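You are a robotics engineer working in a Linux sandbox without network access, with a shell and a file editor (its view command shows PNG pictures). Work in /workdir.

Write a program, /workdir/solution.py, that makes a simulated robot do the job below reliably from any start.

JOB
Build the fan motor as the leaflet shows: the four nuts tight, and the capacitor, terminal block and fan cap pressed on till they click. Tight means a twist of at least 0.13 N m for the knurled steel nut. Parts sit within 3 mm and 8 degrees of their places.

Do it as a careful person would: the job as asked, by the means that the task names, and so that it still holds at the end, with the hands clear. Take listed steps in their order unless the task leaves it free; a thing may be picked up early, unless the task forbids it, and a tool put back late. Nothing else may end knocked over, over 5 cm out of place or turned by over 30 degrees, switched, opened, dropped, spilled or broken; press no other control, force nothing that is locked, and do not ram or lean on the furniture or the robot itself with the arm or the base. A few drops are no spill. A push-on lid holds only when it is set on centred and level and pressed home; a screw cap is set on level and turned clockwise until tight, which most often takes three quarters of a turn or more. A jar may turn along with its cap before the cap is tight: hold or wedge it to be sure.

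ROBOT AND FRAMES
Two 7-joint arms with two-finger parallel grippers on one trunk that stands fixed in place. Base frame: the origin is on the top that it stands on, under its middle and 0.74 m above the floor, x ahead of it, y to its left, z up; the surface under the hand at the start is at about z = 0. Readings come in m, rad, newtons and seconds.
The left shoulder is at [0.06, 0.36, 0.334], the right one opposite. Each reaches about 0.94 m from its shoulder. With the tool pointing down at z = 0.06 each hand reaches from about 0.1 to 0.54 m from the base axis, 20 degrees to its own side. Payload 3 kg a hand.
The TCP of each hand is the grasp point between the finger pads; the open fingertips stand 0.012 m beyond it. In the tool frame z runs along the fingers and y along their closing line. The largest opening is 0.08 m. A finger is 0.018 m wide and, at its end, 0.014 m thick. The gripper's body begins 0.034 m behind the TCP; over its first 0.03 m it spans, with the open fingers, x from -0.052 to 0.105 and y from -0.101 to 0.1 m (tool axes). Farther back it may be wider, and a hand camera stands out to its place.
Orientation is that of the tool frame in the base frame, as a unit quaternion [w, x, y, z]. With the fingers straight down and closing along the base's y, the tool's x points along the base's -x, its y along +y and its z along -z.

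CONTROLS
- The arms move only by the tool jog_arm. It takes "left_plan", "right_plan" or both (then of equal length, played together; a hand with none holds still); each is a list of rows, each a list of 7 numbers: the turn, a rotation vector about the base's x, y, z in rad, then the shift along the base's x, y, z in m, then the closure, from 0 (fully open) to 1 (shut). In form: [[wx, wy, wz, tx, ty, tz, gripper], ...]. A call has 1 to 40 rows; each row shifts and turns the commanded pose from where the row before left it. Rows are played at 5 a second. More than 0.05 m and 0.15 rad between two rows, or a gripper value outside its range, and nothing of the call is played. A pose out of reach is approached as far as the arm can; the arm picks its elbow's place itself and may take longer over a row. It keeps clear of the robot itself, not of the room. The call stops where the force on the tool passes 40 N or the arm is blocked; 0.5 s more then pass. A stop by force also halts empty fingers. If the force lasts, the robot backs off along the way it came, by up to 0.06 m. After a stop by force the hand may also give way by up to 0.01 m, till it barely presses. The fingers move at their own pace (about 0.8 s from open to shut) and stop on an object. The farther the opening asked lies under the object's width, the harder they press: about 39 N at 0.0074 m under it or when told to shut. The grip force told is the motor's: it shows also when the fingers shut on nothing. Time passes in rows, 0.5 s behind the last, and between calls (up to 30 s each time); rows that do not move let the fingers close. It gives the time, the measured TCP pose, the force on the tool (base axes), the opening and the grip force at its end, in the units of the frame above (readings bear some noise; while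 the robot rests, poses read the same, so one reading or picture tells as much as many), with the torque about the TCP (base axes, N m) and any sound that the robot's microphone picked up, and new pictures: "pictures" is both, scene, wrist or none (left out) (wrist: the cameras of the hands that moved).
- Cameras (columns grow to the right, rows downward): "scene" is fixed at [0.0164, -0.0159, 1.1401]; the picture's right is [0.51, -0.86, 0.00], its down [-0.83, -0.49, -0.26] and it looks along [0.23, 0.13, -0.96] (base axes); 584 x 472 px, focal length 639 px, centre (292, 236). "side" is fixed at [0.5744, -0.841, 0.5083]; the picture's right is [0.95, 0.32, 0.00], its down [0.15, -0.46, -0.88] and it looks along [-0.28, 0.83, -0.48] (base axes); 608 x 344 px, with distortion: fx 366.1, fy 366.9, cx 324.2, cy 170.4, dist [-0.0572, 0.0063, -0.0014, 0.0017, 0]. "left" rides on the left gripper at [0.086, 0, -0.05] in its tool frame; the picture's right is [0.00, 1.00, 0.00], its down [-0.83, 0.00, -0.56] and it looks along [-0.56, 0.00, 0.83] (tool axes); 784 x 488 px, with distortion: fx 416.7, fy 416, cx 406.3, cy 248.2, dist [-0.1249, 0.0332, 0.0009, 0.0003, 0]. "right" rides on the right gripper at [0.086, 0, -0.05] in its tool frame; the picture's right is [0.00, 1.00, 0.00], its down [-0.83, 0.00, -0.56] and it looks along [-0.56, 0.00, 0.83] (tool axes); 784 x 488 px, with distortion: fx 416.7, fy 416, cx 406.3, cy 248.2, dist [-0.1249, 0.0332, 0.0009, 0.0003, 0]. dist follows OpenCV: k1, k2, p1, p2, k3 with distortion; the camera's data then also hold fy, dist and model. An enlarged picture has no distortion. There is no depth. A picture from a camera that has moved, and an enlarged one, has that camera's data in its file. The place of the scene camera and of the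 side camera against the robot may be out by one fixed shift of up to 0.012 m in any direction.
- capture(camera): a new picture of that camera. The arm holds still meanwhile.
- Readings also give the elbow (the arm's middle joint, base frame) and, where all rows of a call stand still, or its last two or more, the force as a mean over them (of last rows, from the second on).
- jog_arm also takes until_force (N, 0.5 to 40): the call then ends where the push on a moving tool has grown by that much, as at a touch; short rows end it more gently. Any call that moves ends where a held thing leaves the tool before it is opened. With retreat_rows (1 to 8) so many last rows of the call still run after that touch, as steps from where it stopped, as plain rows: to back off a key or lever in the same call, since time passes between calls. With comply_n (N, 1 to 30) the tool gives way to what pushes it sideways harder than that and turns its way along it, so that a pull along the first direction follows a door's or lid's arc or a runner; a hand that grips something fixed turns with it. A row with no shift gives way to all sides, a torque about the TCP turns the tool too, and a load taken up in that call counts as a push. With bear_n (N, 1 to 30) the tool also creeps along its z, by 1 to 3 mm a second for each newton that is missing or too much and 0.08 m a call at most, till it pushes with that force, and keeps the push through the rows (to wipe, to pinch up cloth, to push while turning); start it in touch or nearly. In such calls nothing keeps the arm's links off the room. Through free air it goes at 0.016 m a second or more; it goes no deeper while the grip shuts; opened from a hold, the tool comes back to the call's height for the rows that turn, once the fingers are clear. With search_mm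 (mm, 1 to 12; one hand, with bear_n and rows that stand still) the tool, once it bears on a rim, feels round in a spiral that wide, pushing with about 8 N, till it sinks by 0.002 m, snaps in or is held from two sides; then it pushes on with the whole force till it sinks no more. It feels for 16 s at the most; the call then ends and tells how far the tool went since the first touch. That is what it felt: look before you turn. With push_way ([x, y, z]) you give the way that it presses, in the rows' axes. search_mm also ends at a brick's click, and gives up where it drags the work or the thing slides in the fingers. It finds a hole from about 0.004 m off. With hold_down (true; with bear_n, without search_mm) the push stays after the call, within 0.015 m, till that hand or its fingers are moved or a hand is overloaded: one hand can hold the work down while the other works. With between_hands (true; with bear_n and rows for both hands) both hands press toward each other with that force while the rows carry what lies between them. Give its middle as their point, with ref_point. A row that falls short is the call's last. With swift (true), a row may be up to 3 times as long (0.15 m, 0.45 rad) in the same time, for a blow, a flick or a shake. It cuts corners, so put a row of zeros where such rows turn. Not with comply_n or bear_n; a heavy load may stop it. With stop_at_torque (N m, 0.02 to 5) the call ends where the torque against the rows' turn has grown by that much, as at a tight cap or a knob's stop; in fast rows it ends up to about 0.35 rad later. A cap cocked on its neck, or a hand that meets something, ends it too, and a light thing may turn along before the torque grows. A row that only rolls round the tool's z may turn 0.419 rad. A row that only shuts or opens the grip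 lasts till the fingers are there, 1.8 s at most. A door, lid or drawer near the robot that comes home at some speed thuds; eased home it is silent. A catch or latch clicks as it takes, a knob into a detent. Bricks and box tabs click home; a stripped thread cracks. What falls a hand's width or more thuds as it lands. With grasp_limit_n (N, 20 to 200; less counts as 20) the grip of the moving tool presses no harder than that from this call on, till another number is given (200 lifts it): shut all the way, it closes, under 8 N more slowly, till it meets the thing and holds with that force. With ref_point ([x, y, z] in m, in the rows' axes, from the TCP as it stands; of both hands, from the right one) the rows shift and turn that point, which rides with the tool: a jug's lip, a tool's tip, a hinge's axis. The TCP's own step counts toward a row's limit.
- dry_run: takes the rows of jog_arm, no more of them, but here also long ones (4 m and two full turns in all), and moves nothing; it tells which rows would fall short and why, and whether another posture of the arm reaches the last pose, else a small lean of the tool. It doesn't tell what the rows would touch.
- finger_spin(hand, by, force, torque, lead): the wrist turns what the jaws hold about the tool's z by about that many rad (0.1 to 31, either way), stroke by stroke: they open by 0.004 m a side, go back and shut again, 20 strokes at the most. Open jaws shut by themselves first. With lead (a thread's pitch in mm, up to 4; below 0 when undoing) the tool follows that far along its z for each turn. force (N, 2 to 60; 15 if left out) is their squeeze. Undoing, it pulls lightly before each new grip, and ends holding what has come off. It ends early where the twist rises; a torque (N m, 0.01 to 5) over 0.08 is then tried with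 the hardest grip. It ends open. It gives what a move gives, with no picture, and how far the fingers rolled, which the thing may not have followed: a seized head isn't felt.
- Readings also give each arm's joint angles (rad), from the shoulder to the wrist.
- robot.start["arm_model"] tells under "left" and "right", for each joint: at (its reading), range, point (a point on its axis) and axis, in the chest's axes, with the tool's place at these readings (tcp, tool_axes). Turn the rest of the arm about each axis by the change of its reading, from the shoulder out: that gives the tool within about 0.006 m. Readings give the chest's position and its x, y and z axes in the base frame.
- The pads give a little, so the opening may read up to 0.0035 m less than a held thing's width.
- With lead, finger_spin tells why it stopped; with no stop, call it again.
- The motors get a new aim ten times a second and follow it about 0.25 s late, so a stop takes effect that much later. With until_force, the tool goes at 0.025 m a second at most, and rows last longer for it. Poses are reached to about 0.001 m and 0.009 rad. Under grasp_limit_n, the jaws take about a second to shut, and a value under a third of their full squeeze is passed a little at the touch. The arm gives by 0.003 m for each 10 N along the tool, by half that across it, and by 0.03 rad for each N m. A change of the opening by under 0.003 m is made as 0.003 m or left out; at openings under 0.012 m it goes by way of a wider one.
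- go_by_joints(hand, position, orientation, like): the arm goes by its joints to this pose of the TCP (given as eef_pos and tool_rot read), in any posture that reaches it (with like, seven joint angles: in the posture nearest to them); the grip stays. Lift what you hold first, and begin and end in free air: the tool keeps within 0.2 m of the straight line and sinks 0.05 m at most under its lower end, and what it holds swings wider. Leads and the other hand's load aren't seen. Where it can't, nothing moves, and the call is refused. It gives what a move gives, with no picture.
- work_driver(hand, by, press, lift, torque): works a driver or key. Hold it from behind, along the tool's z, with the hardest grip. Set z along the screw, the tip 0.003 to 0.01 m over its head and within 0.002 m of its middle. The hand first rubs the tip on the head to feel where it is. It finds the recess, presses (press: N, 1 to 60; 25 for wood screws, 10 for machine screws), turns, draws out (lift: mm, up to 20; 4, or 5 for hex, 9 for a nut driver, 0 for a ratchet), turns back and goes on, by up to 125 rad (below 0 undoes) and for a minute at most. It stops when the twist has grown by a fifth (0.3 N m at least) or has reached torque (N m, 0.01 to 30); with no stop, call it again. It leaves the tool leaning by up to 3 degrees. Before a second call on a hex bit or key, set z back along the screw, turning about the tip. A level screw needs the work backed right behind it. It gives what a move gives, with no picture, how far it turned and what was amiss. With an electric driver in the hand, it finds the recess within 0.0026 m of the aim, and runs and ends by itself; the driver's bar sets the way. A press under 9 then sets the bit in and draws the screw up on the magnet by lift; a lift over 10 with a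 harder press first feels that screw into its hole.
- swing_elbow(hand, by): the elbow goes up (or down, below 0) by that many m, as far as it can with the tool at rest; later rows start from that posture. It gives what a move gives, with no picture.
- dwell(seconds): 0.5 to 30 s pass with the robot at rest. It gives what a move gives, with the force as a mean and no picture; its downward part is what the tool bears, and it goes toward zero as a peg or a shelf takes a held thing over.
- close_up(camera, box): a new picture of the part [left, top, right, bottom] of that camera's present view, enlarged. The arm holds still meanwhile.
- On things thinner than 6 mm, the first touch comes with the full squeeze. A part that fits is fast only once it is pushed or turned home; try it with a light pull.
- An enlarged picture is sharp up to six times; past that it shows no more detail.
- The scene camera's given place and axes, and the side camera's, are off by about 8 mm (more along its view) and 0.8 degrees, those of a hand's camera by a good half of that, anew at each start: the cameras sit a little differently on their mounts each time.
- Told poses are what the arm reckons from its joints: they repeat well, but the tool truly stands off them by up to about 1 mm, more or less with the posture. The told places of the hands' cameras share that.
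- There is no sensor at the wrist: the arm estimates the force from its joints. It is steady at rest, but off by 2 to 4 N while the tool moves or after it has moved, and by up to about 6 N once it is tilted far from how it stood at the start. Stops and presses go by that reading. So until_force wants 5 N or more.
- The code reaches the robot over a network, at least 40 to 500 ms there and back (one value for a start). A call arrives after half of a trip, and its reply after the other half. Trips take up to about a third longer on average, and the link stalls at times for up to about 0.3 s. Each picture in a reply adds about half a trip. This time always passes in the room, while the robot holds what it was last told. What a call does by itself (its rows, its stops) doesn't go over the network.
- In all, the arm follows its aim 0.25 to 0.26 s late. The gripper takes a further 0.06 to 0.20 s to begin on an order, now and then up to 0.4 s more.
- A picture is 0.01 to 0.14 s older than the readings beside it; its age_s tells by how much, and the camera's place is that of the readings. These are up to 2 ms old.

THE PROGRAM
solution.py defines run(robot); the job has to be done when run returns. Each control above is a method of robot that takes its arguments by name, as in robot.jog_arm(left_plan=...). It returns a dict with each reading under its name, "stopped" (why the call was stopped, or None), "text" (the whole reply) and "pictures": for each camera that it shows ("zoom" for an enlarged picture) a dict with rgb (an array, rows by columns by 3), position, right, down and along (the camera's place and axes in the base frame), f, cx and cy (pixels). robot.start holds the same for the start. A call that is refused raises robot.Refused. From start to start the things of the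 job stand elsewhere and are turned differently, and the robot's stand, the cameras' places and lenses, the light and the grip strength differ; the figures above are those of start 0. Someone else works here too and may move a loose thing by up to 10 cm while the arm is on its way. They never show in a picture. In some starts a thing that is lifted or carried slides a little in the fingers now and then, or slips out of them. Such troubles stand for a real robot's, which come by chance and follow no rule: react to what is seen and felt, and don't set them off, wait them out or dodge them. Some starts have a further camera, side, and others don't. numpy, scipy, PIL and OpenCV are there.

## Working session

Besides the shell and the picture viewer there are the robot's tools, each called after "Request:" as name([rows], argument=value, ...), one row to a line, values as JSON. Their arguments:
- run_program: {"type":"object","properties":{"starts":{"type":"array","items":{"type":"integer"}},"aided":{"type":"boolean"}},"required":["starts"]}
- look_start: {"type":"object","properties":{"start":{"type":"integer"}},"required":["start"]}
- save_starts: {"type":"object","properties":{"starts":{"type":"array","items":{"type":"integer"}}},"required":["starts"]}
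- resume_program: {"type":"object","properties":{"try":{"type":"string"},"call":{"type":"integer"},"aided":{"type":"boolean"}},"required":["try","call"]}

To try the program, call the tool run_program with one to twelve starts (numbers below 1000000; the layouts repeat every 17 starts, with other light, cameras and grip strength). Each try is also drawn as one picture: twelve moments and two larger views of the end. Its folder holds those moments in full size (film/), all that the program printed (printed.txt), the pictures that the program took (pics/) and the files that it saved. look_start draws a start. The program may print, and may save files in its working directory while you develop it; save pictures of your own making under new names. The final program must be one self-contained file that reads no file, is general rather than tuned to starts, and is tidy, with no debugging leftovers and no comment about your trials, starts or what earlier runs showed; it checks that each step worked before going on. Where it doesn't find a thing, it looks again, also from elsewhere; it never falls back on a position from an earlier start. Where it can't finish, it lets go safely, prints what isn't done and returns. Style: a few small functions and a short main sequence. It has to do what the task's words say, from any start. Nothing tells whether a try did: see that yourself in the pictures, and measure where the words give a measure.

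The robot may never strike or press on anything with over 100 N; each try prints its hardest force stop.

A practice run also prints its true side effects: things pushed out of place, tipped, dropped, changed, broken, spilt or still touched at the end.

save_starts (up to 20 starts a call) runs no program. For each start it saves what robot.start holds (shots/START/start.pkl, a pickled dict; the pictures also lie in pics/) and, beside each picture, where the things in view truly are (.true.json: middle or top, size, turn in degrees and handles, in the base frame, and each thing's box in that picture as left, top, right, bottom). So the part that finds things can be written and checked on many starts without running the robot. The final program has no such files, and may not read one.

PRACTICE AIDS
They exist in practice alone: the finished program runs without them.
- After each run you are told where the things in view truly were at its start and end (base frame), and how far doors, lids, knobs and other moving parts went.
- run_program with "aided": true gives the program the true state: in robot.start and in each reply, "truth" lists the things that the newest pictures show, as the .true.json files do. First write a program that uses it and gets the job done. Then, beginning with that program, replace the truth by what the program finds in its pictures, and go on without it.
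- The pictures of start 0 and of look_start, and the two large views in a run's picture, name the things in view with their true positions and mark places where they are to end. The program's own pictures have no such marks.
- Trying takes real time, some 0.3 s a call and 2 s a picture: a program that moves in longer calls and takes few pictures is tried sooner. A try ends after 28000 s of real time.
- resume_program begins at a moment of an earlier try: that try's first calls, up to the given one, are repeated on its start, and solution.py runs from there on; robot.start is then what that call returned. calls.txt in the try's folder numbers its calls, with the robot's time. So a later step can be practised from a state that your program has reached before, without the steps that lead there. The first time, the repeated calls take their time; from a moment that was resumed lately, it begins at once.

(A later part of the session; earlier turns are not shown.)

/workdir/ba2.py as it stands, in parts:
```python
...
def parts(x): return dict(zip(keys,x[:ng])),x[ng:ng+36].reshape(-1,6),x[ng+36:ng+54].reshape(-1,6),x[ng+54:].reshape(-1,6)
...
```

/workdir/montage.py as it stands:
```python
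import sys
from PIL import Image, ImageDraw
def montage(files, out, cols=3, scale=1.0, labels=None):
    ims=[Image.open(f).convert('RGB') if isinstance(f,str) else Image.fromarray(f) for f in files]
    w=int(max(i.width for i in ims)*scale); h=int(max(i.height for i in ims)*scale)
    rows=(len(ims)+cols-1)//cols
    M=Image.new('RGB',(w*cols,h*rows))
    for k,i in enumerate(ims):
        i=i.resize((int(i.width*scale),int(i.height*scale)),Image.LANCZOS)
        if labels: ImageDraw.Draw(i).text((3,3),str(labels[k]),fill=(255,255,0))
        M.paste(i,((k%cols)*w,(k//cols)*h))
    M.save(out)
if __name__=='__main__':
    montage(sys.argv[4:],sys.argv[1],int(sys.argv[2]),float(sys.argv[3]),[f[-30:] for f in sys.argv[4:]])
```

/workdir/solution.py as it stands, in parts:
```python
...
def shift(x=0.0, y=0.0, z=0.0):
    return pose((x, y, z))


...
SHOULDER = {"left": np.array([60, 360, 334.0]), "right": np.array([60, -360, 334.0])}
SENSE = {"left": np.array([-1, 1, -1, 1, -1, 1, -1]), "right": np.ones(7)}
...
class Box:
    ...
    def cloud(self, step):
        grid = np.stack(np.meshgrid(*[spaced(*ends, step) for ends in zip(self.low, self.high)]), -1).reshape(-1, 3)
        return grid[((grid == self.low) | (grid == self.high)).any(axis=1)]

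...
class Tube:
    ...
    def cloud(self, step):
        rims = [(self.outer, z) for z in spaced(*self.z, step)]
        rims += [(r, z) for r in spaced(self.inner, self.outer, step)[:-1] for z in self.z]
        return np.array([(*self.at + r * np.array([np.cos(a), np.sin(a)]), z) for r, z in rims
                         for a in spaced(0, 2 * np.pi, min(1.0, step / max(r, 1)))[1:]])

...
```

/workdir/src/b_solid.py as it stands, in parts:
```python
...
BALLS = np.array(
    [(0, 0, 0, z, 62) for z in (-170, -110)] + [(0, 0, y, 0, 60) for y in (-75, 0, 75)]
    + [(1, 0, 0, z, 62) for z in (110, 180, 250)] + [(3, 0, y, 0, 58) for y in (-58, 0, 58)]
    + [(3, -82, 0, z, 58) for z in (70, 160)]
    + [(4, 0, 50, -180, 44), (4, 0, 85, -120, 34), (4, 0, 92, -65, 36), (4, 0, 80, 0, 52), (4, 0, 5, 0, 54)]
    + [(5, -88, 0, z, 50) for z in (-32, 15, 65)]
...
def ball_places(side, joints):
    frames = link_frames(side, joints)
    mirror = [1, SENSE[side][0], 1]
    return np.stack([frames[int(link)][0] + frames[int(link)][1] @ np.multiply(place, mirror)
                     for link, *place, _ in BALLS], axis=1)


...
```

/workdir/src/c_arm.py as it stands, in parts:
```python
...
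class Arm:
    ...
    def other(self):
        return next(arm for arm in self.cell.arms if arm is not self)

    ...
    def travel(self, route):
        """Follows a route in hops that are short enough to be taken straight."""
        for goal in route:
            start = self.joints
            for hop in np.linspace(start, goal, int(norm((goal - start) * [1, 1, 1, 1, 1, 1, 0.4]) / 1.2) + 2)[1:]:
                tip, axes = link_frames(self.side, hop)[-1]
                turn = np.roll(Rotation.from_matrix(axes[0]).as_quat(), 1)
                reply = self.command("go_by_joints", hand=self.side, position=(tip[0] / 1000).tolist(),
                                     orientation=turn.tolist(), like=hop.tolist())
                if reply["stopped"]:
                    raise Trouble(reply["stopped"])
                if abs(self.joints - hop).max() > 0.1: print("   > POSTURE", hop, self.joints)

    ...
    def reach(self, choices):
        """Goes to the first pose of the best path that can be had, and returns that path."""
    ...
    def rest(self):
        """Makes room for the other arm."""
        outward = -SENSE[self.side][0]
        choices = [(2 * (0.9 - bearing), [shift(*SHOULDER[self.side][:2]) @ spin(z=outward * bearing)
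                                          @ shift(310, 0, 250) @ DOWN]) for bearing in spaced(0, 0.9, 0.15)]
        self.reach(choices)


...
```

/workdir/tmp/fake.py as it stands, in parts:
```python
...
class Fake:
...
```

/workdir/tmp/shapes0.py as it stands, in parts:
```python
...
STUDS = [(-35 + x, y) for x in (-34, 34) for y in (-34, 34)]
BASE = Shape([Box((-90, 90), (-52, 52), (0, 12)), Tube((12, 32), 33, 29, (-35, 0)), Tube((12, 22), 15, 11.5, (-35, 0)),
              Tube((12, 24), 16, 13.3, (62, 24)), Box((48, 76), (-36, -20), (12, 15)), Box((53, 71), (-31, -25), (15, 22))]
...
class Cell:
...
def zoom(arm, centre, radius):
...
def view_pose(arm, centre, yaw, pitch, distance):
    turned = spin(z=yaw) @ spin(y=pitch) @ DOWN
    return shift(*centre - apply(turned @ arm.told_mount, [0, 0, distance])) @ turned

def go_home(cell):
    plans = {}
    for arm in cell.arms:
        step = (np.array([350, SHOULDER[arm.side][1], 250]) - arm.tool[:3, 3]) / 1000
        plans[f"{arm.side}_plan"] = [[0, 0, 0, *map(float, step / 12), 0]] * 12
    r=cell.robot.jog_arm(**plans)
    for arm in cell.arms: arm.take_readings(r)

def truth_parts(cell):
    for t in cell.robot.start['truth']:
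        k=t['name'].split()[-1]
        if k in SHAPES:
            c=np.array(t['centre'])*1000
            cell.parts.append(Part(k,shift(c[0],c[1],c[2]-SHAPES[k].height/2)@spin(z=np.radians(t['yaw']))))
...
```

View /workdir/tmp/a.png

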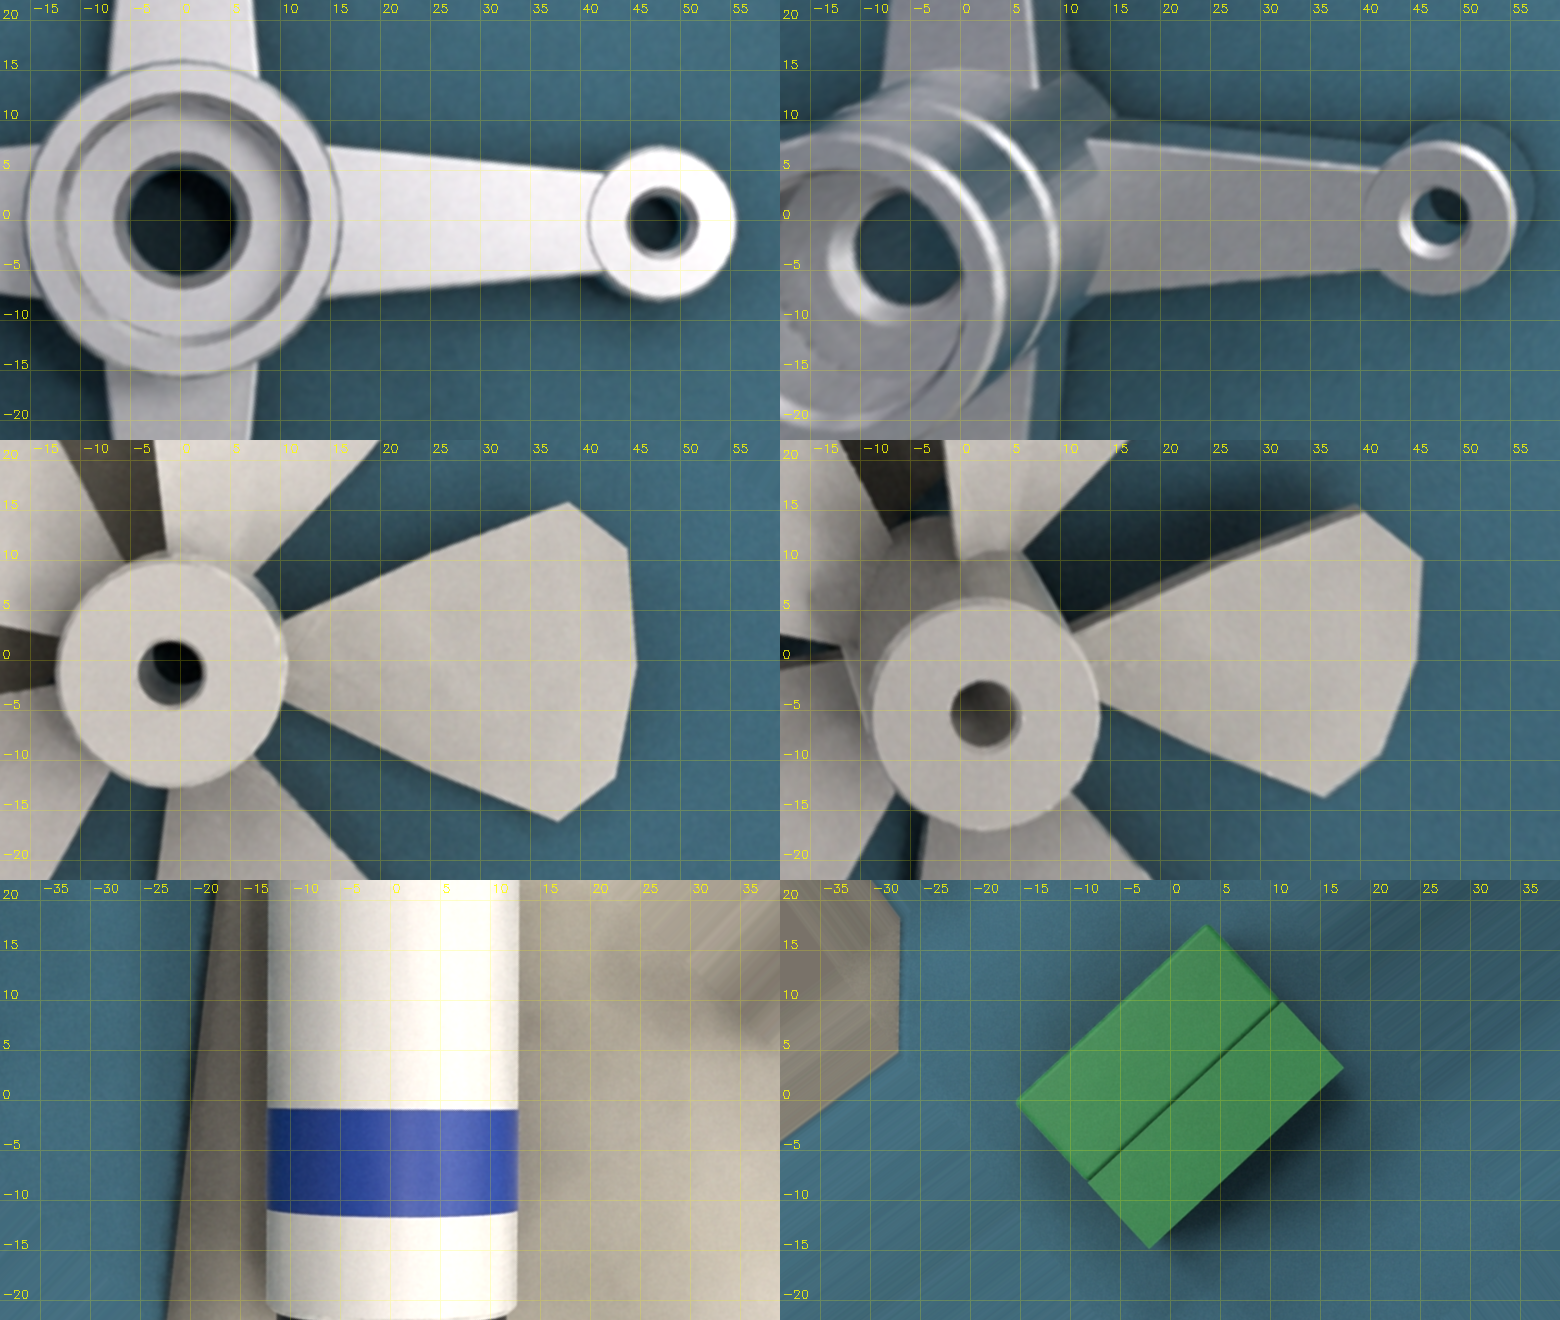

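```bash
cd /workdir; python3 montage.py tmp/a.png 4 0.55 shots/{0,1,3,4,5,7,8,10,11,13,14,16}/pics/000_right.png shots/{1,5,8,11,13,16,7,3}/pics/000_left.png
```

```text
(no output)
```

View /workdir/tmp/a.png

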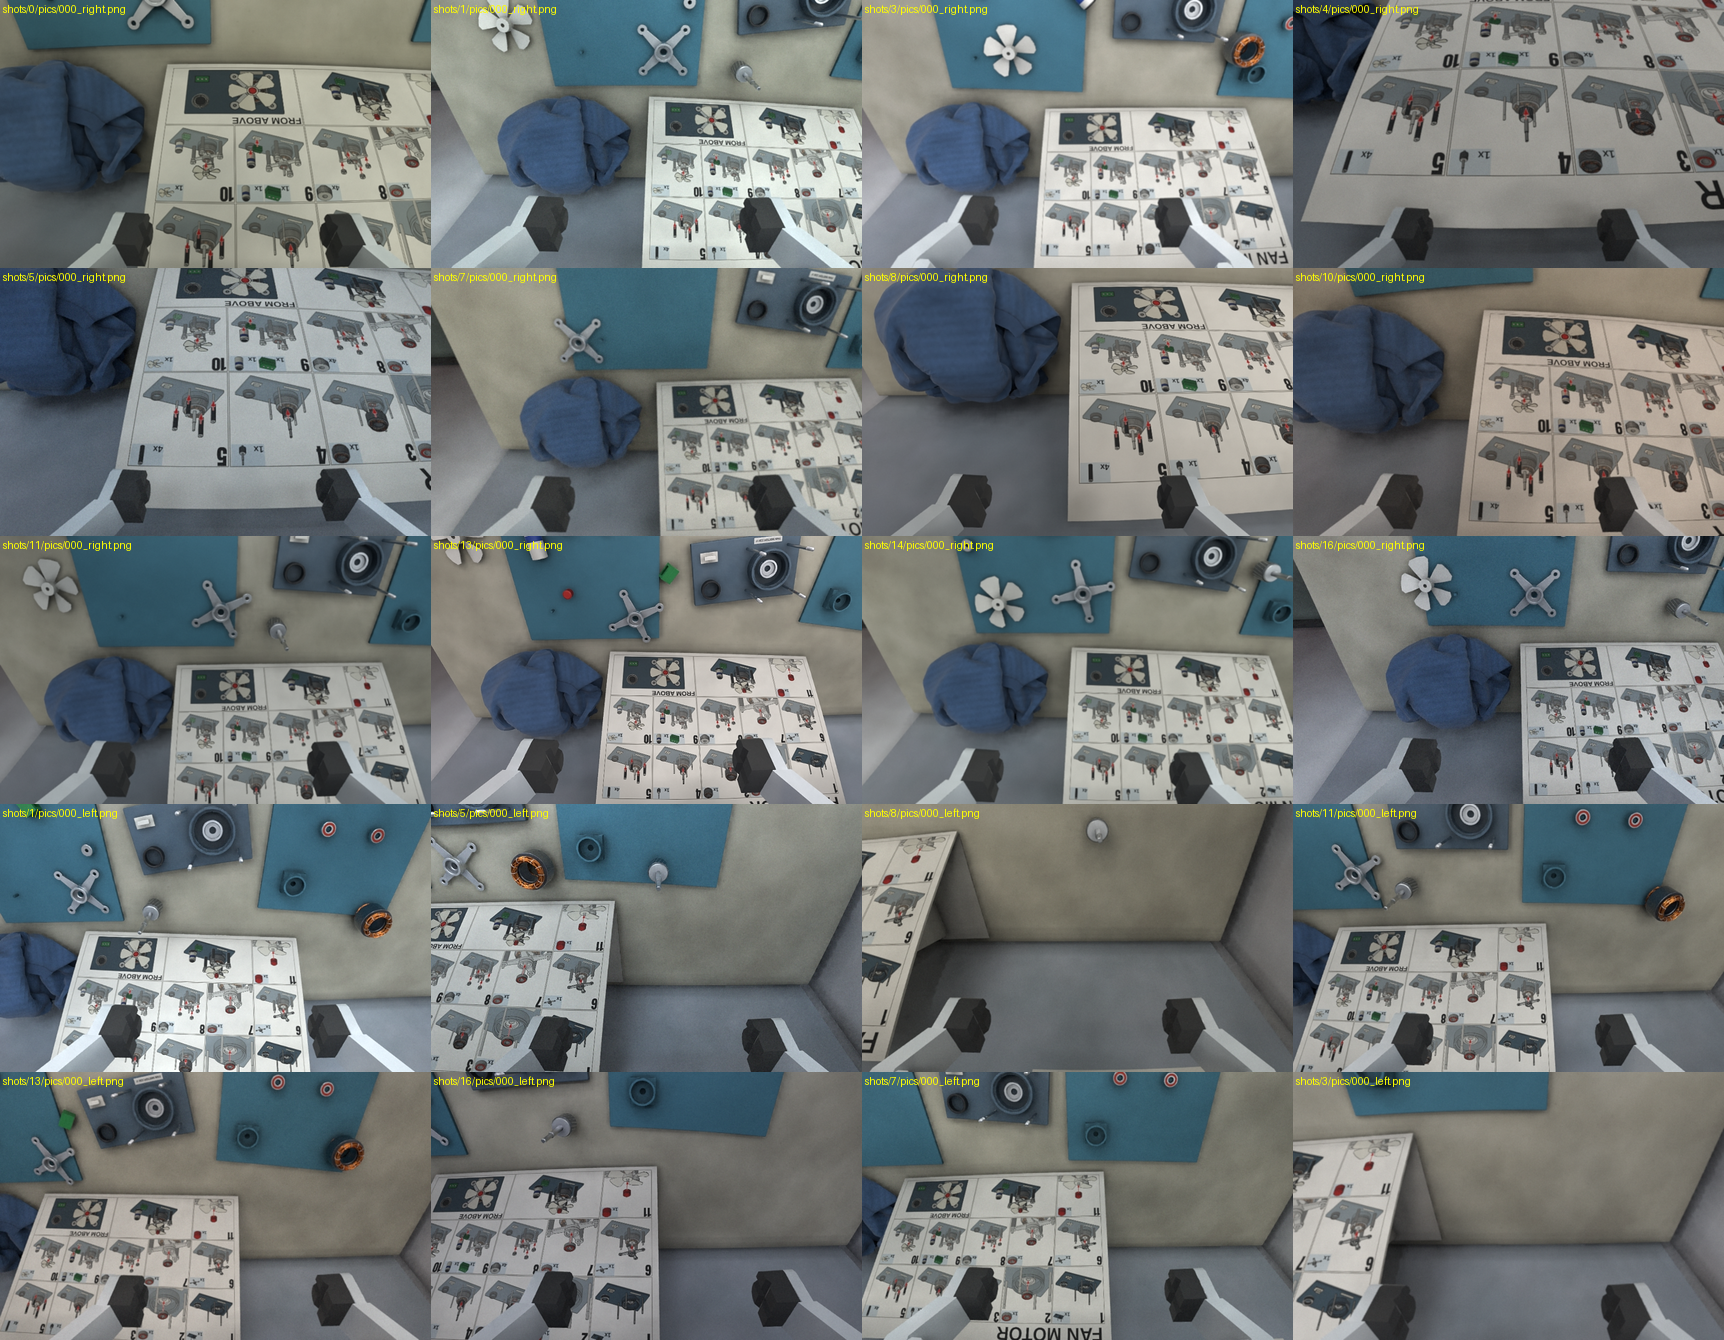

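```bash
cd /workdir
cat > tmp/x3.py <<'E'
import pickle,time
def run(robot):
    cell=Cell(robot); truth_parts(cell); go_home(cell)
    base=cell.parts[0]; log=[]
    cell.room=np.vstack([cell.room,Box((-60,660),(-700,690),(115,115)).cloud(20)])
    def view(arm,c,yaw,pitch,d,r,tag,aside=0):
        c=np.array(c,float); az=np.arctan2(*(c-SHOULDER[arm.side])[1::-1]); m=SENSE[arm.side][0]
        ch=[(2*abs(dy)+abs(dp)*3+abs(dd)/60+abs(da)/40,[view_pose(arm,c,az+m*(yaw+dy),pitch+dp,d+dd)@shift(y=m*(aside+da))]) for dy in (0,-.4,.4) for dp in (0,.15,-.15,.3,-.3) for dd in (0,30,-30) for da in (0,-50,50,-100,100)]
        t=time.time(); t0=cell.robot.time
        try: arm.reach(ch)
        except Trouble as e: print(tag,c,e); return
        t1=time.time(); p=zoom(arm,c,r); log.append(dict(tag=tag,side=arm.side,data=p.data,tool=p.tool,gap=p.gap,frame=base.frame))
    for arm in cell.arms[::-1]:
        arm.other.rest(); m=-SENSE[arm.side][0]
        for P in ((430,60),(430,400),(200,440),(190,110)): view(arm,(P[0],m*P[1],0),0,0.6,350,999,'survey')
        for yaw,pitch,d,a in ((0,0.6,240,100),(0,0.6,240,-100),(-0.9,0,260,0),(1.1,0,260,0),(3.0,0,250,0)): view(arm,base.middle-[0,0,15],yaw,pitch,d,80,'base',a)
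    pickle.dump(log,open('log.pkl','wb'))
E
sed -i 's/Box((-90, 90), (-52, 52), (0, 12)), Tube((12, 32)/Box((-89.6, 89.6), (-51.7, 51.7), (0, 11)), Tube((12, 32)/' tmp/shapes0.py
sed -i 's/if abs(self.joints - hop).max() > 0.1: print/if abs(self.joints - hop)[[1,3,4,5,6]].max() > 0.15: print/' src/c_arm.py
cat src/[a-d]_*.py tmp/shapes0.py tmp/x3.py > solution.py; cd tmp; python3 -c "
import sys,os,time; sys.path.insert(0,'..'); import solution as S, fake
for s in range(17):
    os.chdir('..'); f=fake.Fake(S,s); os.chdir('tmp'); t=time.time(); S.run(f); print(s,f.n,f.hops,round(time.time()-t,1))"
```

```text
0 51 32 1.9
1 49 30 1.9
2 49 30 2.0
3 49 30 2.0
4 50 31 2.1
5 49 30 1.9
6 49 30 2.2
7 49 30 2.1
8 50 31 2.0
9 52 33 2.4
10 51 32 2.2
11 51 32 2.5
12 51 32 2.0
13 49 30 1.9
14 52 33 2.0
15 49 30 2.3
16 49 30 2.1
```

Request:
run_program(starts=[0,1,3,4,5,7,9,12,13,15], aided=true)

```text
start 0: the program ran to its end; ended at 82 s after 51 calls; force stops 0; side effects: none; picture: runs/010_start0/film.png
truly, at the start (base frame, m): motor base middle [0.358, 0.075, 0.041], turned -84.0 degrees; ball bearing middle [0.334, 0.37, 0.017], turned -88.0 degrees; ball bearing middle [0.337, 0.29, 0.017], turned -88.0 degrees; small wound stator middle [0.492, 0.456, 0.027], turned -51.0 degrees; rotor middle [0.266, 0.526, 0.052], turned 149.0 degrees; distance sleeve middle [0.252, 0.417, 0.034], turned -88.0 degrees; distance sleeve middle [0.255, 0.357, 0.034], turned -88.0 degrees; distance sleeve middle [0.257, 0.297, 0.034], turned -88.0 degrees; distance sleeve middle [0.26, 0.237, 0.034], turned -88.0 degrees; end shield middle [0.435, -0.121, 0.015], turned -90.0 degrees; white fan middle [0.337, -0.405, 0.008], turned 139.0 degrees; knurled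 steel nut middle [0.327, -0.27, 0.013], turned 160.0 degrees; knurled steel nut middle [0.254, -0.025, 0.007], turned 136.0 degrees; knurled steel nut middle [0.213, 0.055, 0.007], turned 13.0 degrees; knurled steel nut middle [0.265, -0.278, 0.013], turned -90.0 degrees; capacitor middle [0.095, -0.129, 0.013], turned -46.0 degrees
truly, at the end (base frame, m): motor base middle [0.358, 0.075, 0.041], turned -84.0 degrees; ball bearing middle [0.334, 0.37, 0.017], turned -88.0 degrees; ball bearing middle [0.337, 0.29, 0.017], turned -88.0 degrees; small wound stator middle [0.492, 0.456, 0.027], turned -51.0 degrees; rotor middle [0.266, 0.526, 0.052], turned 149.0 degrees; distance sleeve middle [0.252, 0.417, 0.034], turned -88.0 degrees; distance sleeve middle [0.255, 0.357, 0.034], turned -88.0 degrees; distance sleeve middle [0.257, 0.297, 0.034], turned -88.0 degrees; distance sleeve middle [0.26, 0.237, 0.034], turned -88.0 degrees; end shield middle [0.435, -0.121, 0.015], turned -90.0 degrees; white fan middle [0.337, -0.405, 0.008], turned 139.0 degrees; knurled steel nut middle [0.327, -0.27, 0.013], turned 160.0 degrees; knurled steel nut middle [0.254, -0.025, 0.007], turned 136.0 degrees; knurled steel nut middle [0.213, 0.055, 0.007], turned 13.0 degrees; knurled steel nut middle [0.265, -0.278, 0.013], turned -90.0 degrees; capacitor middle [0.095, -0.129, 0.013], turned -46.0 degrees

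start 1: the program ran to its end; ended at 69 s after 49 calls; force stops 0; side effects: none; picture: runs/010_start1/film.png
truly, at the start (base frame, m): motor base middle [0.29, 0.049, 0.041], turned -82.0 degrees; ball bearing middle [0.286, 0.335, 0.017], turned -94.0 degrees; ball bearing middle [0.28, 0.256, 0.017], turned -94.0 degrees; small wound stator middle [0.429, 0.372, 0.029], turned -103.0 degrees; rotor middle [0.41, -0.022, 0.052], turned -126.0 degrees; distance sleeve middle [0.209, 0.391, 0.034], turned -94.0 degrees; distance sleeve middle [0.205, 0.331, 0.034], turned -94.0 degrees; distance sleeve middle [0.201, 0.271, 0.034], turned -94.0 degrees; distance sleeve middle [0.197, 0.211, 0.034], turned -94.0 degrees; end shield middle [0.383, -0.152, 0.015], turned -90.0 degrees; white fan middle [0.333, -0.41, 0.008], turned 110.0 degrees; knurled steel nut middle [0.178, -0.27, 0.007], turned -18.0 degrees; knurled steel nut middle [0.308, -0.115, 0.013], turned 128.0 degrees; knurled steel nut middle [0.058, -0.212, 0.007], turned -13.0 degrees; knurled steel nut middle [0.215, -0.31, 0.013], turned -90.0 degrees; capacitor middle [0.129, 0.003, 0.013], turned -141.0 degrees
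truly, at the end (base frame, m): motor base middle [0.29, 0.049, 0.041], turned -82.0 degrees; ball bearing middle [0.286, 0.335, 0.017], turned -94.0 degrees; ball bearing middle [0.28, 0.256, 0.017], turned -94.0 degrees; small wound stator middle [0.429, 0.372, 0.029], turned -103.0 degrees; rotor middle [0.41, -0.022, 0.052], turned -126.0 degrees; distance sleeve middle [0.209, 0.391, 0.034], turned -94.0 degrees; distance sleeve middle [0.205, 0.331, 0.034], turned -94.0 degrees; distance sleeve middle [0.201, 0.271, 0.034], turned -94.0 degrees; distance sleeve middle [0.197, 0.211, 0.034], turned -94.0 degrees; end shield middle [0.383, -0.152, 0.015], turned -90.0 degrees; white fan middle [0.333, -0.41, 0.008], turned 110.0 degrees; knurled steel nut middle [0.178, -0.27, 0.007], turned -18.0 degrees; knurled steel nut middle [0.308, -0.115, 0.013], turned 128.0 degrees; knurled steel nut middle [0.058, -0.212, 0.007], turned -13.0 degrees; knurled steel nut middle [0.215, -0.31, 0.013], turned -90.0 degrees; capacitor middle [0.129, 0.003, 0.013], turned -141.0 degrees

start 3: the program ran to its end; ended at 66 s after 49 calls; force stops 0; side effects: none; picture: runs/010_start3/film.png
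truly, at the start (base frame, m): motor base middle [0.34, 0.09, 0.041], turned -90.0 degrees; ball bearing middle [0.35, 0.385, 0.017], turned -90.0 degrees; ball bearing middle [0.35, 0.305, 0.017], turned -90.0 degrees; small wound stator middle [0.396, 0.226, 0.029], turned -95.0 degrees; rotor middle [0.206, 0.202, 0.052], turned -177.0 degrees; distance sleeve middle [0.27, 0.435, 0.034], turned -90.0 degrees; distance sleeve middle [0.27, 0.375, 0.034], turned -90.0 degrees; distance sleeve middle [0.27, 0.315, 0.034], turned -90.0 degrees; distance sleeve middle [0.27, 0.255, 0.034], turned -90.0 degrees; end shield middle [0.233, -0.343, 0.012], turned 48.0 degrees; white fan middle [0.413, -0.179, 0.014], turned -179.0 degrees; knurled steel nut middle [0.237, 0.138, 0.007], turned 96.0 degrees; knurled steel nut middle [0.099, -0.177, 0.007], turned 61.0 degrees; knurled steel nut middle [0.311, -0.217, 0.013], turned -111.0 degrees; knurled steel nut middle [0.255, -0.261, 0.013], turned -92.0 degrees; capacitor middle [0.322, -0.055, 0.018], turned -45.0 degrees
truly, at the end (base frame, m): motor base middle [0.34, 0.09, 0.041], turned -90.0 degrees; small wound stator middle [0.396, 0.226, 0.029], turned -95.0 degrees; rotor middle [0.206, 0.202, 0.052], turned -177.0 degrees; distance sleeve middle [0.27, 0.375, 0.034], turned -90.0 degrees; distance sleeve middle [0.27, 0.315, 0.034], turned -90.0 degrees; distance sleeve middle [0.27, 0.255, 0.034], turned -90.0 degrees; end shield middle [0.233, -0.343, 0.012], turned 48.0 degrees; white fan middle [0.413, -0.179, 0.014], turned -179.0 degrees; knurled steel nut middle [0.237, 0.138, 0.007], turned 96.0 degrees; knurled steel nut middle [0.099, -0.177, 0.007], turned 61.0 degrees; knurled steel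 nut middle [0.311, -0.217, 0.013], turned -111.0 degrees; knurled steel nut middle [0.255, -0.261, 0.013], turned -92.0 degrees; capacitor middle [0.322, -0.055, 0.018], turned -45.0 degrees; green terminal block middle [0.184, 0.052, 0.007], turned -115.0 degrees; red fan cap middle [0.274, -0.115, 0.013], turned 81.0 degrees; fan motor leaflet middle [0.622, 0.086, 0.133], turned -89.0 degrees

start 4: the program ran to its end; ended at 77 s after 50 calls; force stops 0; side effects: none; picture: runs/010_start4/film.png
truly, at the start (base frame, m): motor base middle [0.27, 0.09, 0.041], turned -95.0 degrees; ball bearing middle [0.286, 0.382, 0.017], turned -88.0 degrees; ball bearing middle [0.289, 0.302, 0.017], turned -88.0 degrees; small wound stator middle [0.391, 0.145, 0.023], turned 111.0 degrees; rotor middle [0.356, 0.238, 0.058], turned -54.0 degrees; distance sleeve middle [0.205, 0.43, 0.034], turned -88.0 degrees; distance sleeve middle [0.206, 0.37, 0.034], turned -88.0 degrees; distance sleeve middle [0.208, 0.31, 0.034], turned -88.0 degrees; distance sleeve middle [0.21, 0.25, 0.034], turned -88.0 degrees; end shield middle [0.385, -0.066, 0.015], turned 97.0 degrees; white fan middle [0.257, -0.379, 0.008], turned 159.0 degrees; knurled steel nut middle [0.166, 0.072, 0.007], turned 19.0 degrees; knurled steel nut middle [0.306, -0.099, 0.013], turned -102.0 degrees; knurled steel nut middle [0.177, -0.22, 0.007], turned 91.0 degrees; knurled steel nut middle [0.215, -0.26, 0.013], turned -90.0 degrees; capacitor middle [0.262, -0.135, 0.019], turned -76.0 degrees
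truly, at the end (base frame, m): motor base middle [0.27, 0.09, 0.041], turned -95.0 degrees; ball bearing middle [0.286, 0.382, 0.017], turned -88.0 degrees; ball bearing middle [0.289, 0.302, 0.017], turned -88.0 degrees; small wound stator middle [0.391, 0.145, 0.023], turned 111.0 degrees; rotor middle [0.356, 0.238, 0.058], turned -54.0 degrees; distance sleeve middle [0.205, 0.43, 0.034], turned -88.0 degrees; distance sleeve middle [0.206, 0.37, 0.034], turned -88.0 degrees; distance sleeve middle [0.208, 0.31, 0.034], turned -88.0 degrees; distance sleeve middle [0.21, 0.25, 0.034], turned -88.0 degrees; end shield middle [0.385, -0.066, 0.015], turned 97.0 degrees; white fan middle [0.257, -0.379, 0.008], turned 159.0 degrees; knurled steel nut middle [0.166, 0.072, 0.007], turned 19.0 degrees; knurled steel nut middle [0.306, -0.099, 0.013], turned -102.0 degrees; knurled steel nut middle [0.177, -0.22, 0.007], turned 91.0 degrees; knurled steel nut middle [0.215, -0.26, 0.013], turned -90.0 degrees; capacitor middle [0.262, -0.135, 0.019], turned -76.0 degrees

start 5: the program ran to its end; ended at 69 s after 49 calls; force stops 0; side effects: none; picture: runs/010_start5/film.png
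truly, at the start (base frame, m): motor base middle [0.29, -0.01, 0.041], turned -90.0 degrees; ball bearing middle [0.299, 0.293, 0.017], turned -93.0 degrees; ball bearing middle [0.294, 0.213, 0.017], turned -93.0 degrees; small wound stator middle [0.412, 0.079, 0.023], turned -7.0 degrees; rotor middle [0.412, 0.273, 0.058], turned -41.0 degrees; distance sleeve middle [0.222, 0.347, 0.034], turned -93.0 degrees; distance sleeve middle [0.218, 0.287, 0.034], turned -93.0 degrees; distance sleeve middle [0.215, 0.227, 0.034], turned -93.0 degrees; distance sleeve middle [0.212, 0.167, 0.034], turned -93.0 degrees; end shield middle [0.404, -0.067, 0.009], turned 80.0 degrees; white fan middle [0.363, -0.464, 0.008], turned 84.0 degrees; knurled steel nut middle [0.199, -0.111, 0.007], turned -134.0 degrees; knurled steel nut middle [0.199, 0.002, 0.007], turned -142.0 degrees; knurled steel nut middle [0.353, -0.326, 0.013], turned -70.0 degrees; knurled steel nut middle [0.215, -0.36, 0.013], turned -90.0 degrees; capacitor middle [0.103, -0.173, 0.013], turned -42.0 degrees
truly, at the end (base frame, m): motor base middle [0.29, -0.01, 0.041], turned -90.0 degrees; ball bearing middle [0.299, 0.293, 0.017], turned -93.0 degrees; small wound stator middle [0.412, 0.079, 0.023], turned -7.0 degrees; rotor middle [0.412, 0.273, 0.058], turned -41.0 degrees; distance sleeve middle [0.222, 0.347, 0.034], turned -93.0 degrees; distance sleeve middle [0.218, 0.287, 0.034], turned -93.0 degrees; distance sleeve middle [0.215, 0.227, 0.034], turned -93.0 degrees; distance sleeve middle [0.212, 0.167, 0.034], turned -93.0 degrees; end shield middle [0.404, -0.067, 0.009], turned 80.0 degrees; white fan middle [0.363, -0.464, 0.008], turned 84.0 degrees; knurled steel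 nut middle [0.199, -0.111, 0.007], turned -134.0 degrees; knurled steel nut middle [0.199, 0.002, 0.007], turned -142.0 degrees; knurled steel nut middle [0.353, -0.326, 0.013], turned -70.0 degrees; knurled steel nut middle [0.215, -0.36, 0.013], turned -90.0 degrees; capacitor middle [0.103, -0.173, 0.013], turned -42.0 degrees; green terminal block middle [0.109, -0.092, 0.007], turned 119.0 degrees

start 7: the program ran to its end; ended at 86 s after 48 calls; force stops 0; side effects: none; picture: runs/010_start7/film.png
truly, at the start (base frame, m): motor base middle [0.366, -0.097, 0.041], turned -96.0 degrees; ball bearing middle [0.35, 0.185, 0.017], turned -90.0 degrees; ball bearing middle [0.35, 0.105, 0.017], turned -90.0 degrees; small wound stator middle [0.156, -0.002, 0.023], turned -155.0 degrees; rotor middle [0.135, 0.072, 0.052], turned -10.0 degrees; distance sleeve middle [0.27, 0.235, 0.034], turned -90.0 degrees; distance sleeve middle [0.27, 0.175, 0.034], turned -90.0 degrees; distance sleeve middle [0.27, 0.115, 0.034], turned -90.0 degrees; distance sleeve middle [0.27, 0.055, 0.034], turned -90.0 degrees; end shield middle [0.441, -0.473, 0.015], turned -3.0 degrees; white fan middle [0.232, -0.576, 0.008], turned -2.0 degrees; knurled steel nut middle [0.246, -0.13, 0.007], turned -18.0 degrees; knurled steel nut middle [0.275, -0.368, 0.013], turned -170.0 degrees; knurled steel nut middle [0.117, -0.226, 0.007], turned -75.0 degrees; knurled steel nut middle [0.271, -0.454, 0.013], turned -90.0 degrees; capacitor middle [0.127, -0.496, 0.013], turned 165.0 degrees
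truly, at the end (base frame, m): motor base middle [0.366, -0.097, 0.041], turned -96.0 degrees; ball bearing middle [0.35, 0.185, 0.017], turned -90.0 degrees; ball bearing middle [0.35, 0.105, 0.017], turned -90.0 degrees; small wound stator middle [0.156, -0.002, 0.023], turned -155.0 degrees; rotor middle [0.135, 0.072, 0.052], turned -10.0 degrees; distance sleeve middle [0.27, 0.235, 0.034], turned -90.0 degrees; distance sleeve middle [0.27, 0.175, 0.034], turned -90.0 degrees; distance sleeve middle [0.27, 0.115, 0.034], turned -90.0 degrees; distance sleeve middle [0.27, 0.055, 0.034], turned -90.0 degrees; end shield middle [0.441, -0.473, 0.015], turned -3.0 degrees; white fan middle [0.232, -0.576, 0.008], turned -2.0 degrees; knurled steel nut middle [0.246, -0.13, 0.007], turned -18.0 degrees; knurled steel nut middle [0.275, -0.368, 0.013], turned -170.0 degrees; knurled steel nut middle [0.117, -0.226, 0.007], turned -75.0 degrees; knurled steel nut middle [0.271, -0.454, 0.013], turned -90.0 degrees; capacitor middle [0.127, -0.496, 0.013], turned 165.0 degrees
   > 34 go_by_joints the left wrist leant on something, up to 21 N
   > 34 go_by_joints stopped (left hand): the arm was blocked; the commanded pose is now the measured one
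survey [200. 440.   0.] stopped (left hand): the arm was blocked; the commanded pose is now the measured one
   > 35 go_by_joints the left wrist leant on something, up to 13 N

start 9: the program ran to its end; ended at 79 s after 52 calls; force stops 0; side effects: none; picture: runs/010_start9/film.png
truly, at the start (base frame, m): motor base middle [0.277, 0.046, 0.041], turned -88.0 degrees; ball bearing middle [0.3, 0.335, 0.017], turned -90.0 degrees; ball bearing middle [0.3, 0.255, 0.017], turned -90.0 degrees; small wound stator middle [0.036, 0.178, 0.023], turned 111.0 degrees; rotor middle [0.374, 0.124, 0.052], turned 133.0 degrees; distance sleeve middle [0.22, 0.385, 0.034], turned -90.0 degrees; distance sleeve middle [0.22, 0.325, 0.034], turned -90.0 degrees; distance sleeve middle [0.22, 0.265, 0.034], turned -90.0 degrees; distance sleeve middle [0.22, 0.205, 0.034], turned -90.0 degrees; end shield middle [0.38, -0.147, 0.015], turned -88.0 degrees; white fan middle [0.368, -0.328, 0.014], turned 136.0 degrees; knurled steel nut middle [0.273, -0.098, 0.013], turned 141.0 degrees; knurled steel nut middle [0.201, -0.096, 0.013], turned 89.0 degrees; knurled steel nut middle [0.273, -0.327, 0.013], turned 133.0 degrees; knurled steel nut middle [0.218, -0.312, 0.013], turned -88.0 degrees; capacitor middle [0.073, -0.078, 0.013], turned 116.0 degrees
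truly, at the end (base frame, m): motor base middle [0.277, 0.046, 0.041], turned -88.0 degrees; ball bearing middle [0.3, 0.335, 0.017], turned -90.0 degrees; ball bearing middle [0.3, 0.255, 0.017], turned -90.0 degrees; small wound stator middle [0.036, 0.178, 0.023], turned 111.0 degrees; rotor middle [0.374, 0.124, 0.052], turned 133.0 degrees; distance sleeve middle [0.22, 0.385, 0.034], turned -90.0 degrees; distance sleeve middle [0.22, 0.325, 0.034], turned -90.0 degrees; distance sleeve middle [0.22, 0.265, 0.034], turned -90.0 degrees; distance sleeve middle [0.22, 0.205, 0.034], turned -90.0 degrees; end shield middle [0.38, -0.147, 0.015], turned -88.0 degrees; white fan middle [0.368, -0.328, 0.014], turned 136.0 degrees; knurled steel nut middle [0.273, -0.098, 0.013], turned 141.0 degrees; knurled steel nut middle [0.201, -0.096, 0.013], turned 89.0 degrees; knurled steel nut middle [0.273, -0.327, 0.013], turned 133.0 degrees; knurled steel nut middle [0.218, -0.312, 0.013], turned -88.0 degrees; capacitor middle [0.073, -0.078, 0.013], turned 116.0 degrees

start 12: the program ran to its end; ended at 72 s after 51 calls; force stops 0; side effects: none; picture: runs/010_start12/film.png
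truly, at the start (base frame, m): motor base middle [0.344, 0.086, 0.041], turned -90.0 degrees; ball bearing middle [0.35, 0.385, 0.017], turned -90.0 degrees; ball bearing middle [0.35, 0.305, 0.017], turned -90.0 degrees; small wound stator middle [0.54, 0.415, 0.023], turned -161.0 degrees; rotor middle [0.081, 0.224, 0.052], turned 99.0 degrees; distance sleeve middle [0.27, 0.435, 0.034], turned -90.0 degrees; distance sleeve middle [0.27, 0.375, 0.034], turned -90.0 degrees; distance sleeve middle [0.27, 0.315, 0.034], turned -90.0 degrees; distance sleeve middle [0.27, 0.255, 0.034], turned -90.0 degrees; end shield middle [0.461, -0.021, 0.013], turned 1.0 degrees; white fan middle [0.366, -0.329, 0.01], turned -141.0 degrees; knurled steel nut middle [0.309, -0.169, 0.013], turned 174.0 degrees; knurled steel nut middle [0.283, -0.041, 0.013], turned 127.0 degrees; knurled steel nut middle [0.255, 0.014, 0.007], turned -169.0 degrees; knurled steel nut middle [0.265, -0.26, 0.013], turned -90.0 degrees; capacitor middle [0.231, 0.135, 0.013], turned -92.0 degrees
truly, at the end (base frame, m): motor base middle [0.344, 0.086, 0.041], turned -90.0 degrees; ball bearing middle [0.35, 0.385, 0.017], turned -90.0 degrees; ball bearing middle [0.35, 0.305, 0.017], turned -90.0 degrees; small wound stator middle [0.54, 0.415, 0.023], turned -161.0 degrees; rotor middle [0.081, 0.224, 0.052], turned 99.0 degrees; distance sleeve middle [0.27, 0.435, 0.034], turned -90.0 degrees; distance sleeve middle [0.27, 0.375, 0.034], turned -90.0 degrees; distance sleeve middle [0.27, 0.315, 0.034], turned -90.0 degrees; distance sleeve middle [0.27, 0.255, 0.034], turned -90.0 degrees; end shield middle [0.461, -0.021, 0.013], turned 1.0 degrees; white fan middle [0.366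, -0.329, 0.01], turned -141.0 degrees; knurled steel nut middle [0.283, -0.041, 0.013], turned 127.0 degrees; knurled steel nut middle [0.255, 0.014, 0.007], turned -169.0 degrees; capacitor middle [0.231, 0.135, 0.013], turned -92.0 degrees; green terminal block middle [0.208, 0.053, 0.007], turned -71.0 degrees; red fan cap middle [0.32, -0.027, 0.008], turned -1.0 degrees

start 13: the program ran to its end; ended at 74 s after 49 calls; force stops 0; side effects: none; picture: runs/010_start13/film.png
truly, at the start (base frame, m): motor base middle [0.364, 0.005, 0.041], turned -82.0 degrees; ball bearing middle [0.33, 0.314, 0.017], turned -96.0 degrees; ball bearing middle [0.322, 0.235, 0.017], turned -96.0 degrees; small wound stator middle [0.432, 0.366, 0.029], turned 98.0 degrees; rotor middle [0.164, 0.107, 0.052], turned -175.0 degrees; distance sleeve middle [0.255, 0.372, 0.034], turned -96.0 degrees; distance sleeve middle [0.249, 0.312, 0.034], turned -96.0 degrees; distance sleeve middle [0.243, 0.253, 0.034], turned -96.0 degrees; distance sleeve middle [0.238, 0.193, 0.034], turned -96.0 degrees; end shield middle [0.45, -0.184, 0.015], turned -22.0 degrees; white fan middle [0.298, -0.473, 0.008], turned 108.0 degrees; knurled steel nut middle [0.293, -0.227, 0.013], turned -47.0 degrees; knurled steel nut middle [0.294, -0.284, 0.013], turned 167.0 degrees; knurled steel nut middle [0.247, -0.07, 0.007], turned 157.0 degrees; knurled steel nut middle [0.265, -0.36, 0.013], turned -90.0 degrees; capacitor middle [0.316, -0.337, 0.019], turned 98.0 degrees
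truly, at the end (base frame, m): motor base middle [0.364, 0.005, 0.041], turned -82.0 degrees; ball bearing middle [0.33, 0.314, 0.017], turned -96.0 degrees; ball bearing middle [0.322, 0.235, 0.017], turned -96.0 degrees; small wound stator middle [0.432, 0.366, 0.029], turned 98.0 degrees; rotor middle [0.164, 0.107, 0.052], turned -175.0 degrees; distance sleeve middle [0.255, 0.372, 0.034], turned -96.0 degrees; distance sleeve middle [0.249, 0.312, 0.034], turned -96.0 degrees; distance sleeve middle [0.243, 0.253, 0.034], turned -96.0 degrees; distance sleeve middle [0.238, 0.193, 0.034], turned -96.0 degrees; end shield middle [0.45, -0.184, 0.015], turned -22.0 degrees; white fan middle [0.298, -0.473, 0.008], turned 108.0 degrees; knurled steel nut middle [0.293, -0.227, 0.013], turned -47.0 degrees; knurled steel nut middle [0.294, -0.284, 0.013], turned 167.0 degrees; knurled steel nut middle [0.247, -0.07, 0.007], turned 157.0 degrees; knurled steel nut middle [0.265, -0.36, 0.013], turned -90.0 degrees; capacitor middle [0.316, -0.337, 0.019], turned 98.0 degrees

start 15: the program ran to its end; ended at 67 s after 49 calls; force stops 0; side effects: none; picture: runs/010_start15/film.png
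truly, at the start (base frame, m): motor base middle [0.354, 0.09, 0.041], turned -91.0 degrees; ball bearing middle [0.337, 0.413, 0.017], turned -96.0 degrees; ball bearing middle [0.329, 0.334, 0.017], turned -96.0 degrees; small wound stator middle [0.382, 0.484, 0.029], turned -176.0 degrees; rotor middle [0.61, 0.359, 0.052], turned -141.0 degrees; distance sleeve middle [0.262, 0.471, 0.034], turned -96.0 degrees; distance sleeve middle [0.256, 0.411, 0.034], turned -96.0 degrees; end shield middle [0.376, -0.373, 0.009], turned 24.0 degrees; white fan middle [0.458, -0.099, 0.014], turned -1.0 degrees; knurled steel nut middle [0.357, -0.207, 0.013], turned -75.0 degrees; knurled steel nut middle [0.265, -0.26, 0.013], turned -90.0 degrees; capacitor middle [0.403, -0.24, 0.019], turned -10.0 degrees; green terminal block middle [0.26, -0.023, 0.007], turned 136.0 degrees; red fan cap middle [0.228, -0.249, 0.01], turned 147.0 degrees; fan motor leaflet middle [0.62, 0.09, 0.133], turned -90.0 degrees; blue work t-shirt middle [0.618, -0.291, 0.046], its own corners (two of the hem, then the upper outer ends) [[0.717, -0.334, 0.002], [0.685, -0.316, 0.001], [0.715, -0.252, 0.03], [0.715, -0.266, 0.004]], the middle of its top edge [0.56, -0.269, 0.078], 12% lying open
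truly, at the end (base frame, m): motor base middle [0.354, 0.09, 0.041], turned -91.0 degrees; ball bearing middle [0.337, 0.413, 0.017], turned -96.0 degrees; ball bearing middle [0.329, 0.334, 0.017], turned -96.0 degrees; small wound stator middle [0.382, 0.484, 0.029], turned -176.0 degrees; rotor middle [0.61, 0.359, 0.052], turned -141.0 degrees; distance sleeve middle [0.262, 0.471, 0.034], turned -96.0 degrees; distance sleeve middle [0.256, 0.411, 0.034], turned -96.0 degrees; end shield middle [0.376, -0.373, 0.009], turned 24.0 degrees; white fan middle [0.458, -0.099, 0.014], turned -1.0 degrees; knurled steel nut middle [0.187, 0.136, 0.007], turned -74.0 degrees; knurled steel nut middle [0.357, -0.207, 0.013], turned -75.0 degrees; knurled steel nut middle [0.265, -0.26, 0.013], turned -90.0 degrees; capacitor middle [0.403, -0.24, 0.019], turned -10.0 degrees; green terminal block middle [0.26, -0.023, 0.007], turned 136.0 degrees; red fan cap middle [0.228, -0.249, 0.01], turned 147.0 degrees; fan motor leaflet middle [0.62, 0.09, 0.133], turned -90.0 degrees
```

```bash
cd /workdir; cat > tmp/t.py <<'E'
import sys,os; sys.path.insert(0,'/workdir'); sys.path.insert(0,'/workdir/tmp'); import solution as S, fake, numpy as np
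f=fake.Fake(S,7); os.chdir('tmp'); g=f.go_by_joints
def gb(**k):
    r=g(**k)
    if 32<=f.n<=36:
        q=np.array(k['like']); b=S.ball_places(k['hand'],q)[0]; i=(b[:,1]+S.BALLS[:,4]).argmax(); print(f.n,q.round(2),np.round(np.array(k['position'])*1000),i,b[i].round(),S.BALLS[i], b[18:21].round().tolist())
    return r
f.go_by_joints=gb; S.run(f)
E
python3 tmp/t.py; sed -n 30,37p runs/010_start7/calls.txt; ls runs/010_start7/film runs/010_start7/pics | grep png | tr '\n' ' '; python3 montage.py tmp/a.png 3 0.7 shots/7/pics/000_{scene,left}.png runs/010_start7/pics/03*zoom.png $(ls runs/010_start7/film/*png | sed -n 8,10p)
```

```text
32 [-0.07 -0.15  0.08  2.37  0.06  1.36  0.08] [440. 350. 264.] 2 [ 54. 435. 334.] [  0.   0. -75.   0.  60.] [[543.0, 361.0, 480.0], [523.0, 359.0, 437.0], [501.0, 357.0, 392.0]]
34 [-0.22 -0.54  0.    2.76  0.17  1.5   0.24] [288. 375. 261.] 21 [285. 456. 315.] [  6.   0. -72. -66.  40.] [[405.0, 442.0, 458.0], [382.0, 428.0, 419.0], [358.0, 414.0, 378.0]]
36 [ 0.43 -0.37  0.01  2.61  0.09  1.49  0.12] [302. 227. 265.] 2 [ 92. 428. 334.] [  0.   0. -75.   0.  60.] [[430.0, 190.0, 463.0], [405.0, 197.0, 424.0], [378.0, 205.0, 382.0]]
30 53.4 s close_up
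31 56.8 s go_by_joints
32 59.0 s go_by_joints
33 59.3 s close_up
34 61.9 s go_by_joints
35 64.0 s go_by_joints
36 66.1 s go_by_joints
37 66.5 s close_up
00_0s.png 01_7s.png 02_19s.png 03_26s.png 04_31s.png 05_36s.png 06_50s.png 07_57s.png 08_62s.png 09_69s.png 10_82s.png 11_86s.png 000_left.png 000_right.png 000_scene.png 000_side.png 006_zoom.png 010_zoom.png 012_zoom.png 016_zoom.png 018_zoom.png 021_zoom.png 025_zoom.png 027_zoom.png 030_zoom.png 038_zoom.png 042_zoom.png 047_zoom.png 050_zoom.png 052_zoom.png 056_zoom.png 059_zoom.png 061_zoom.png 
```

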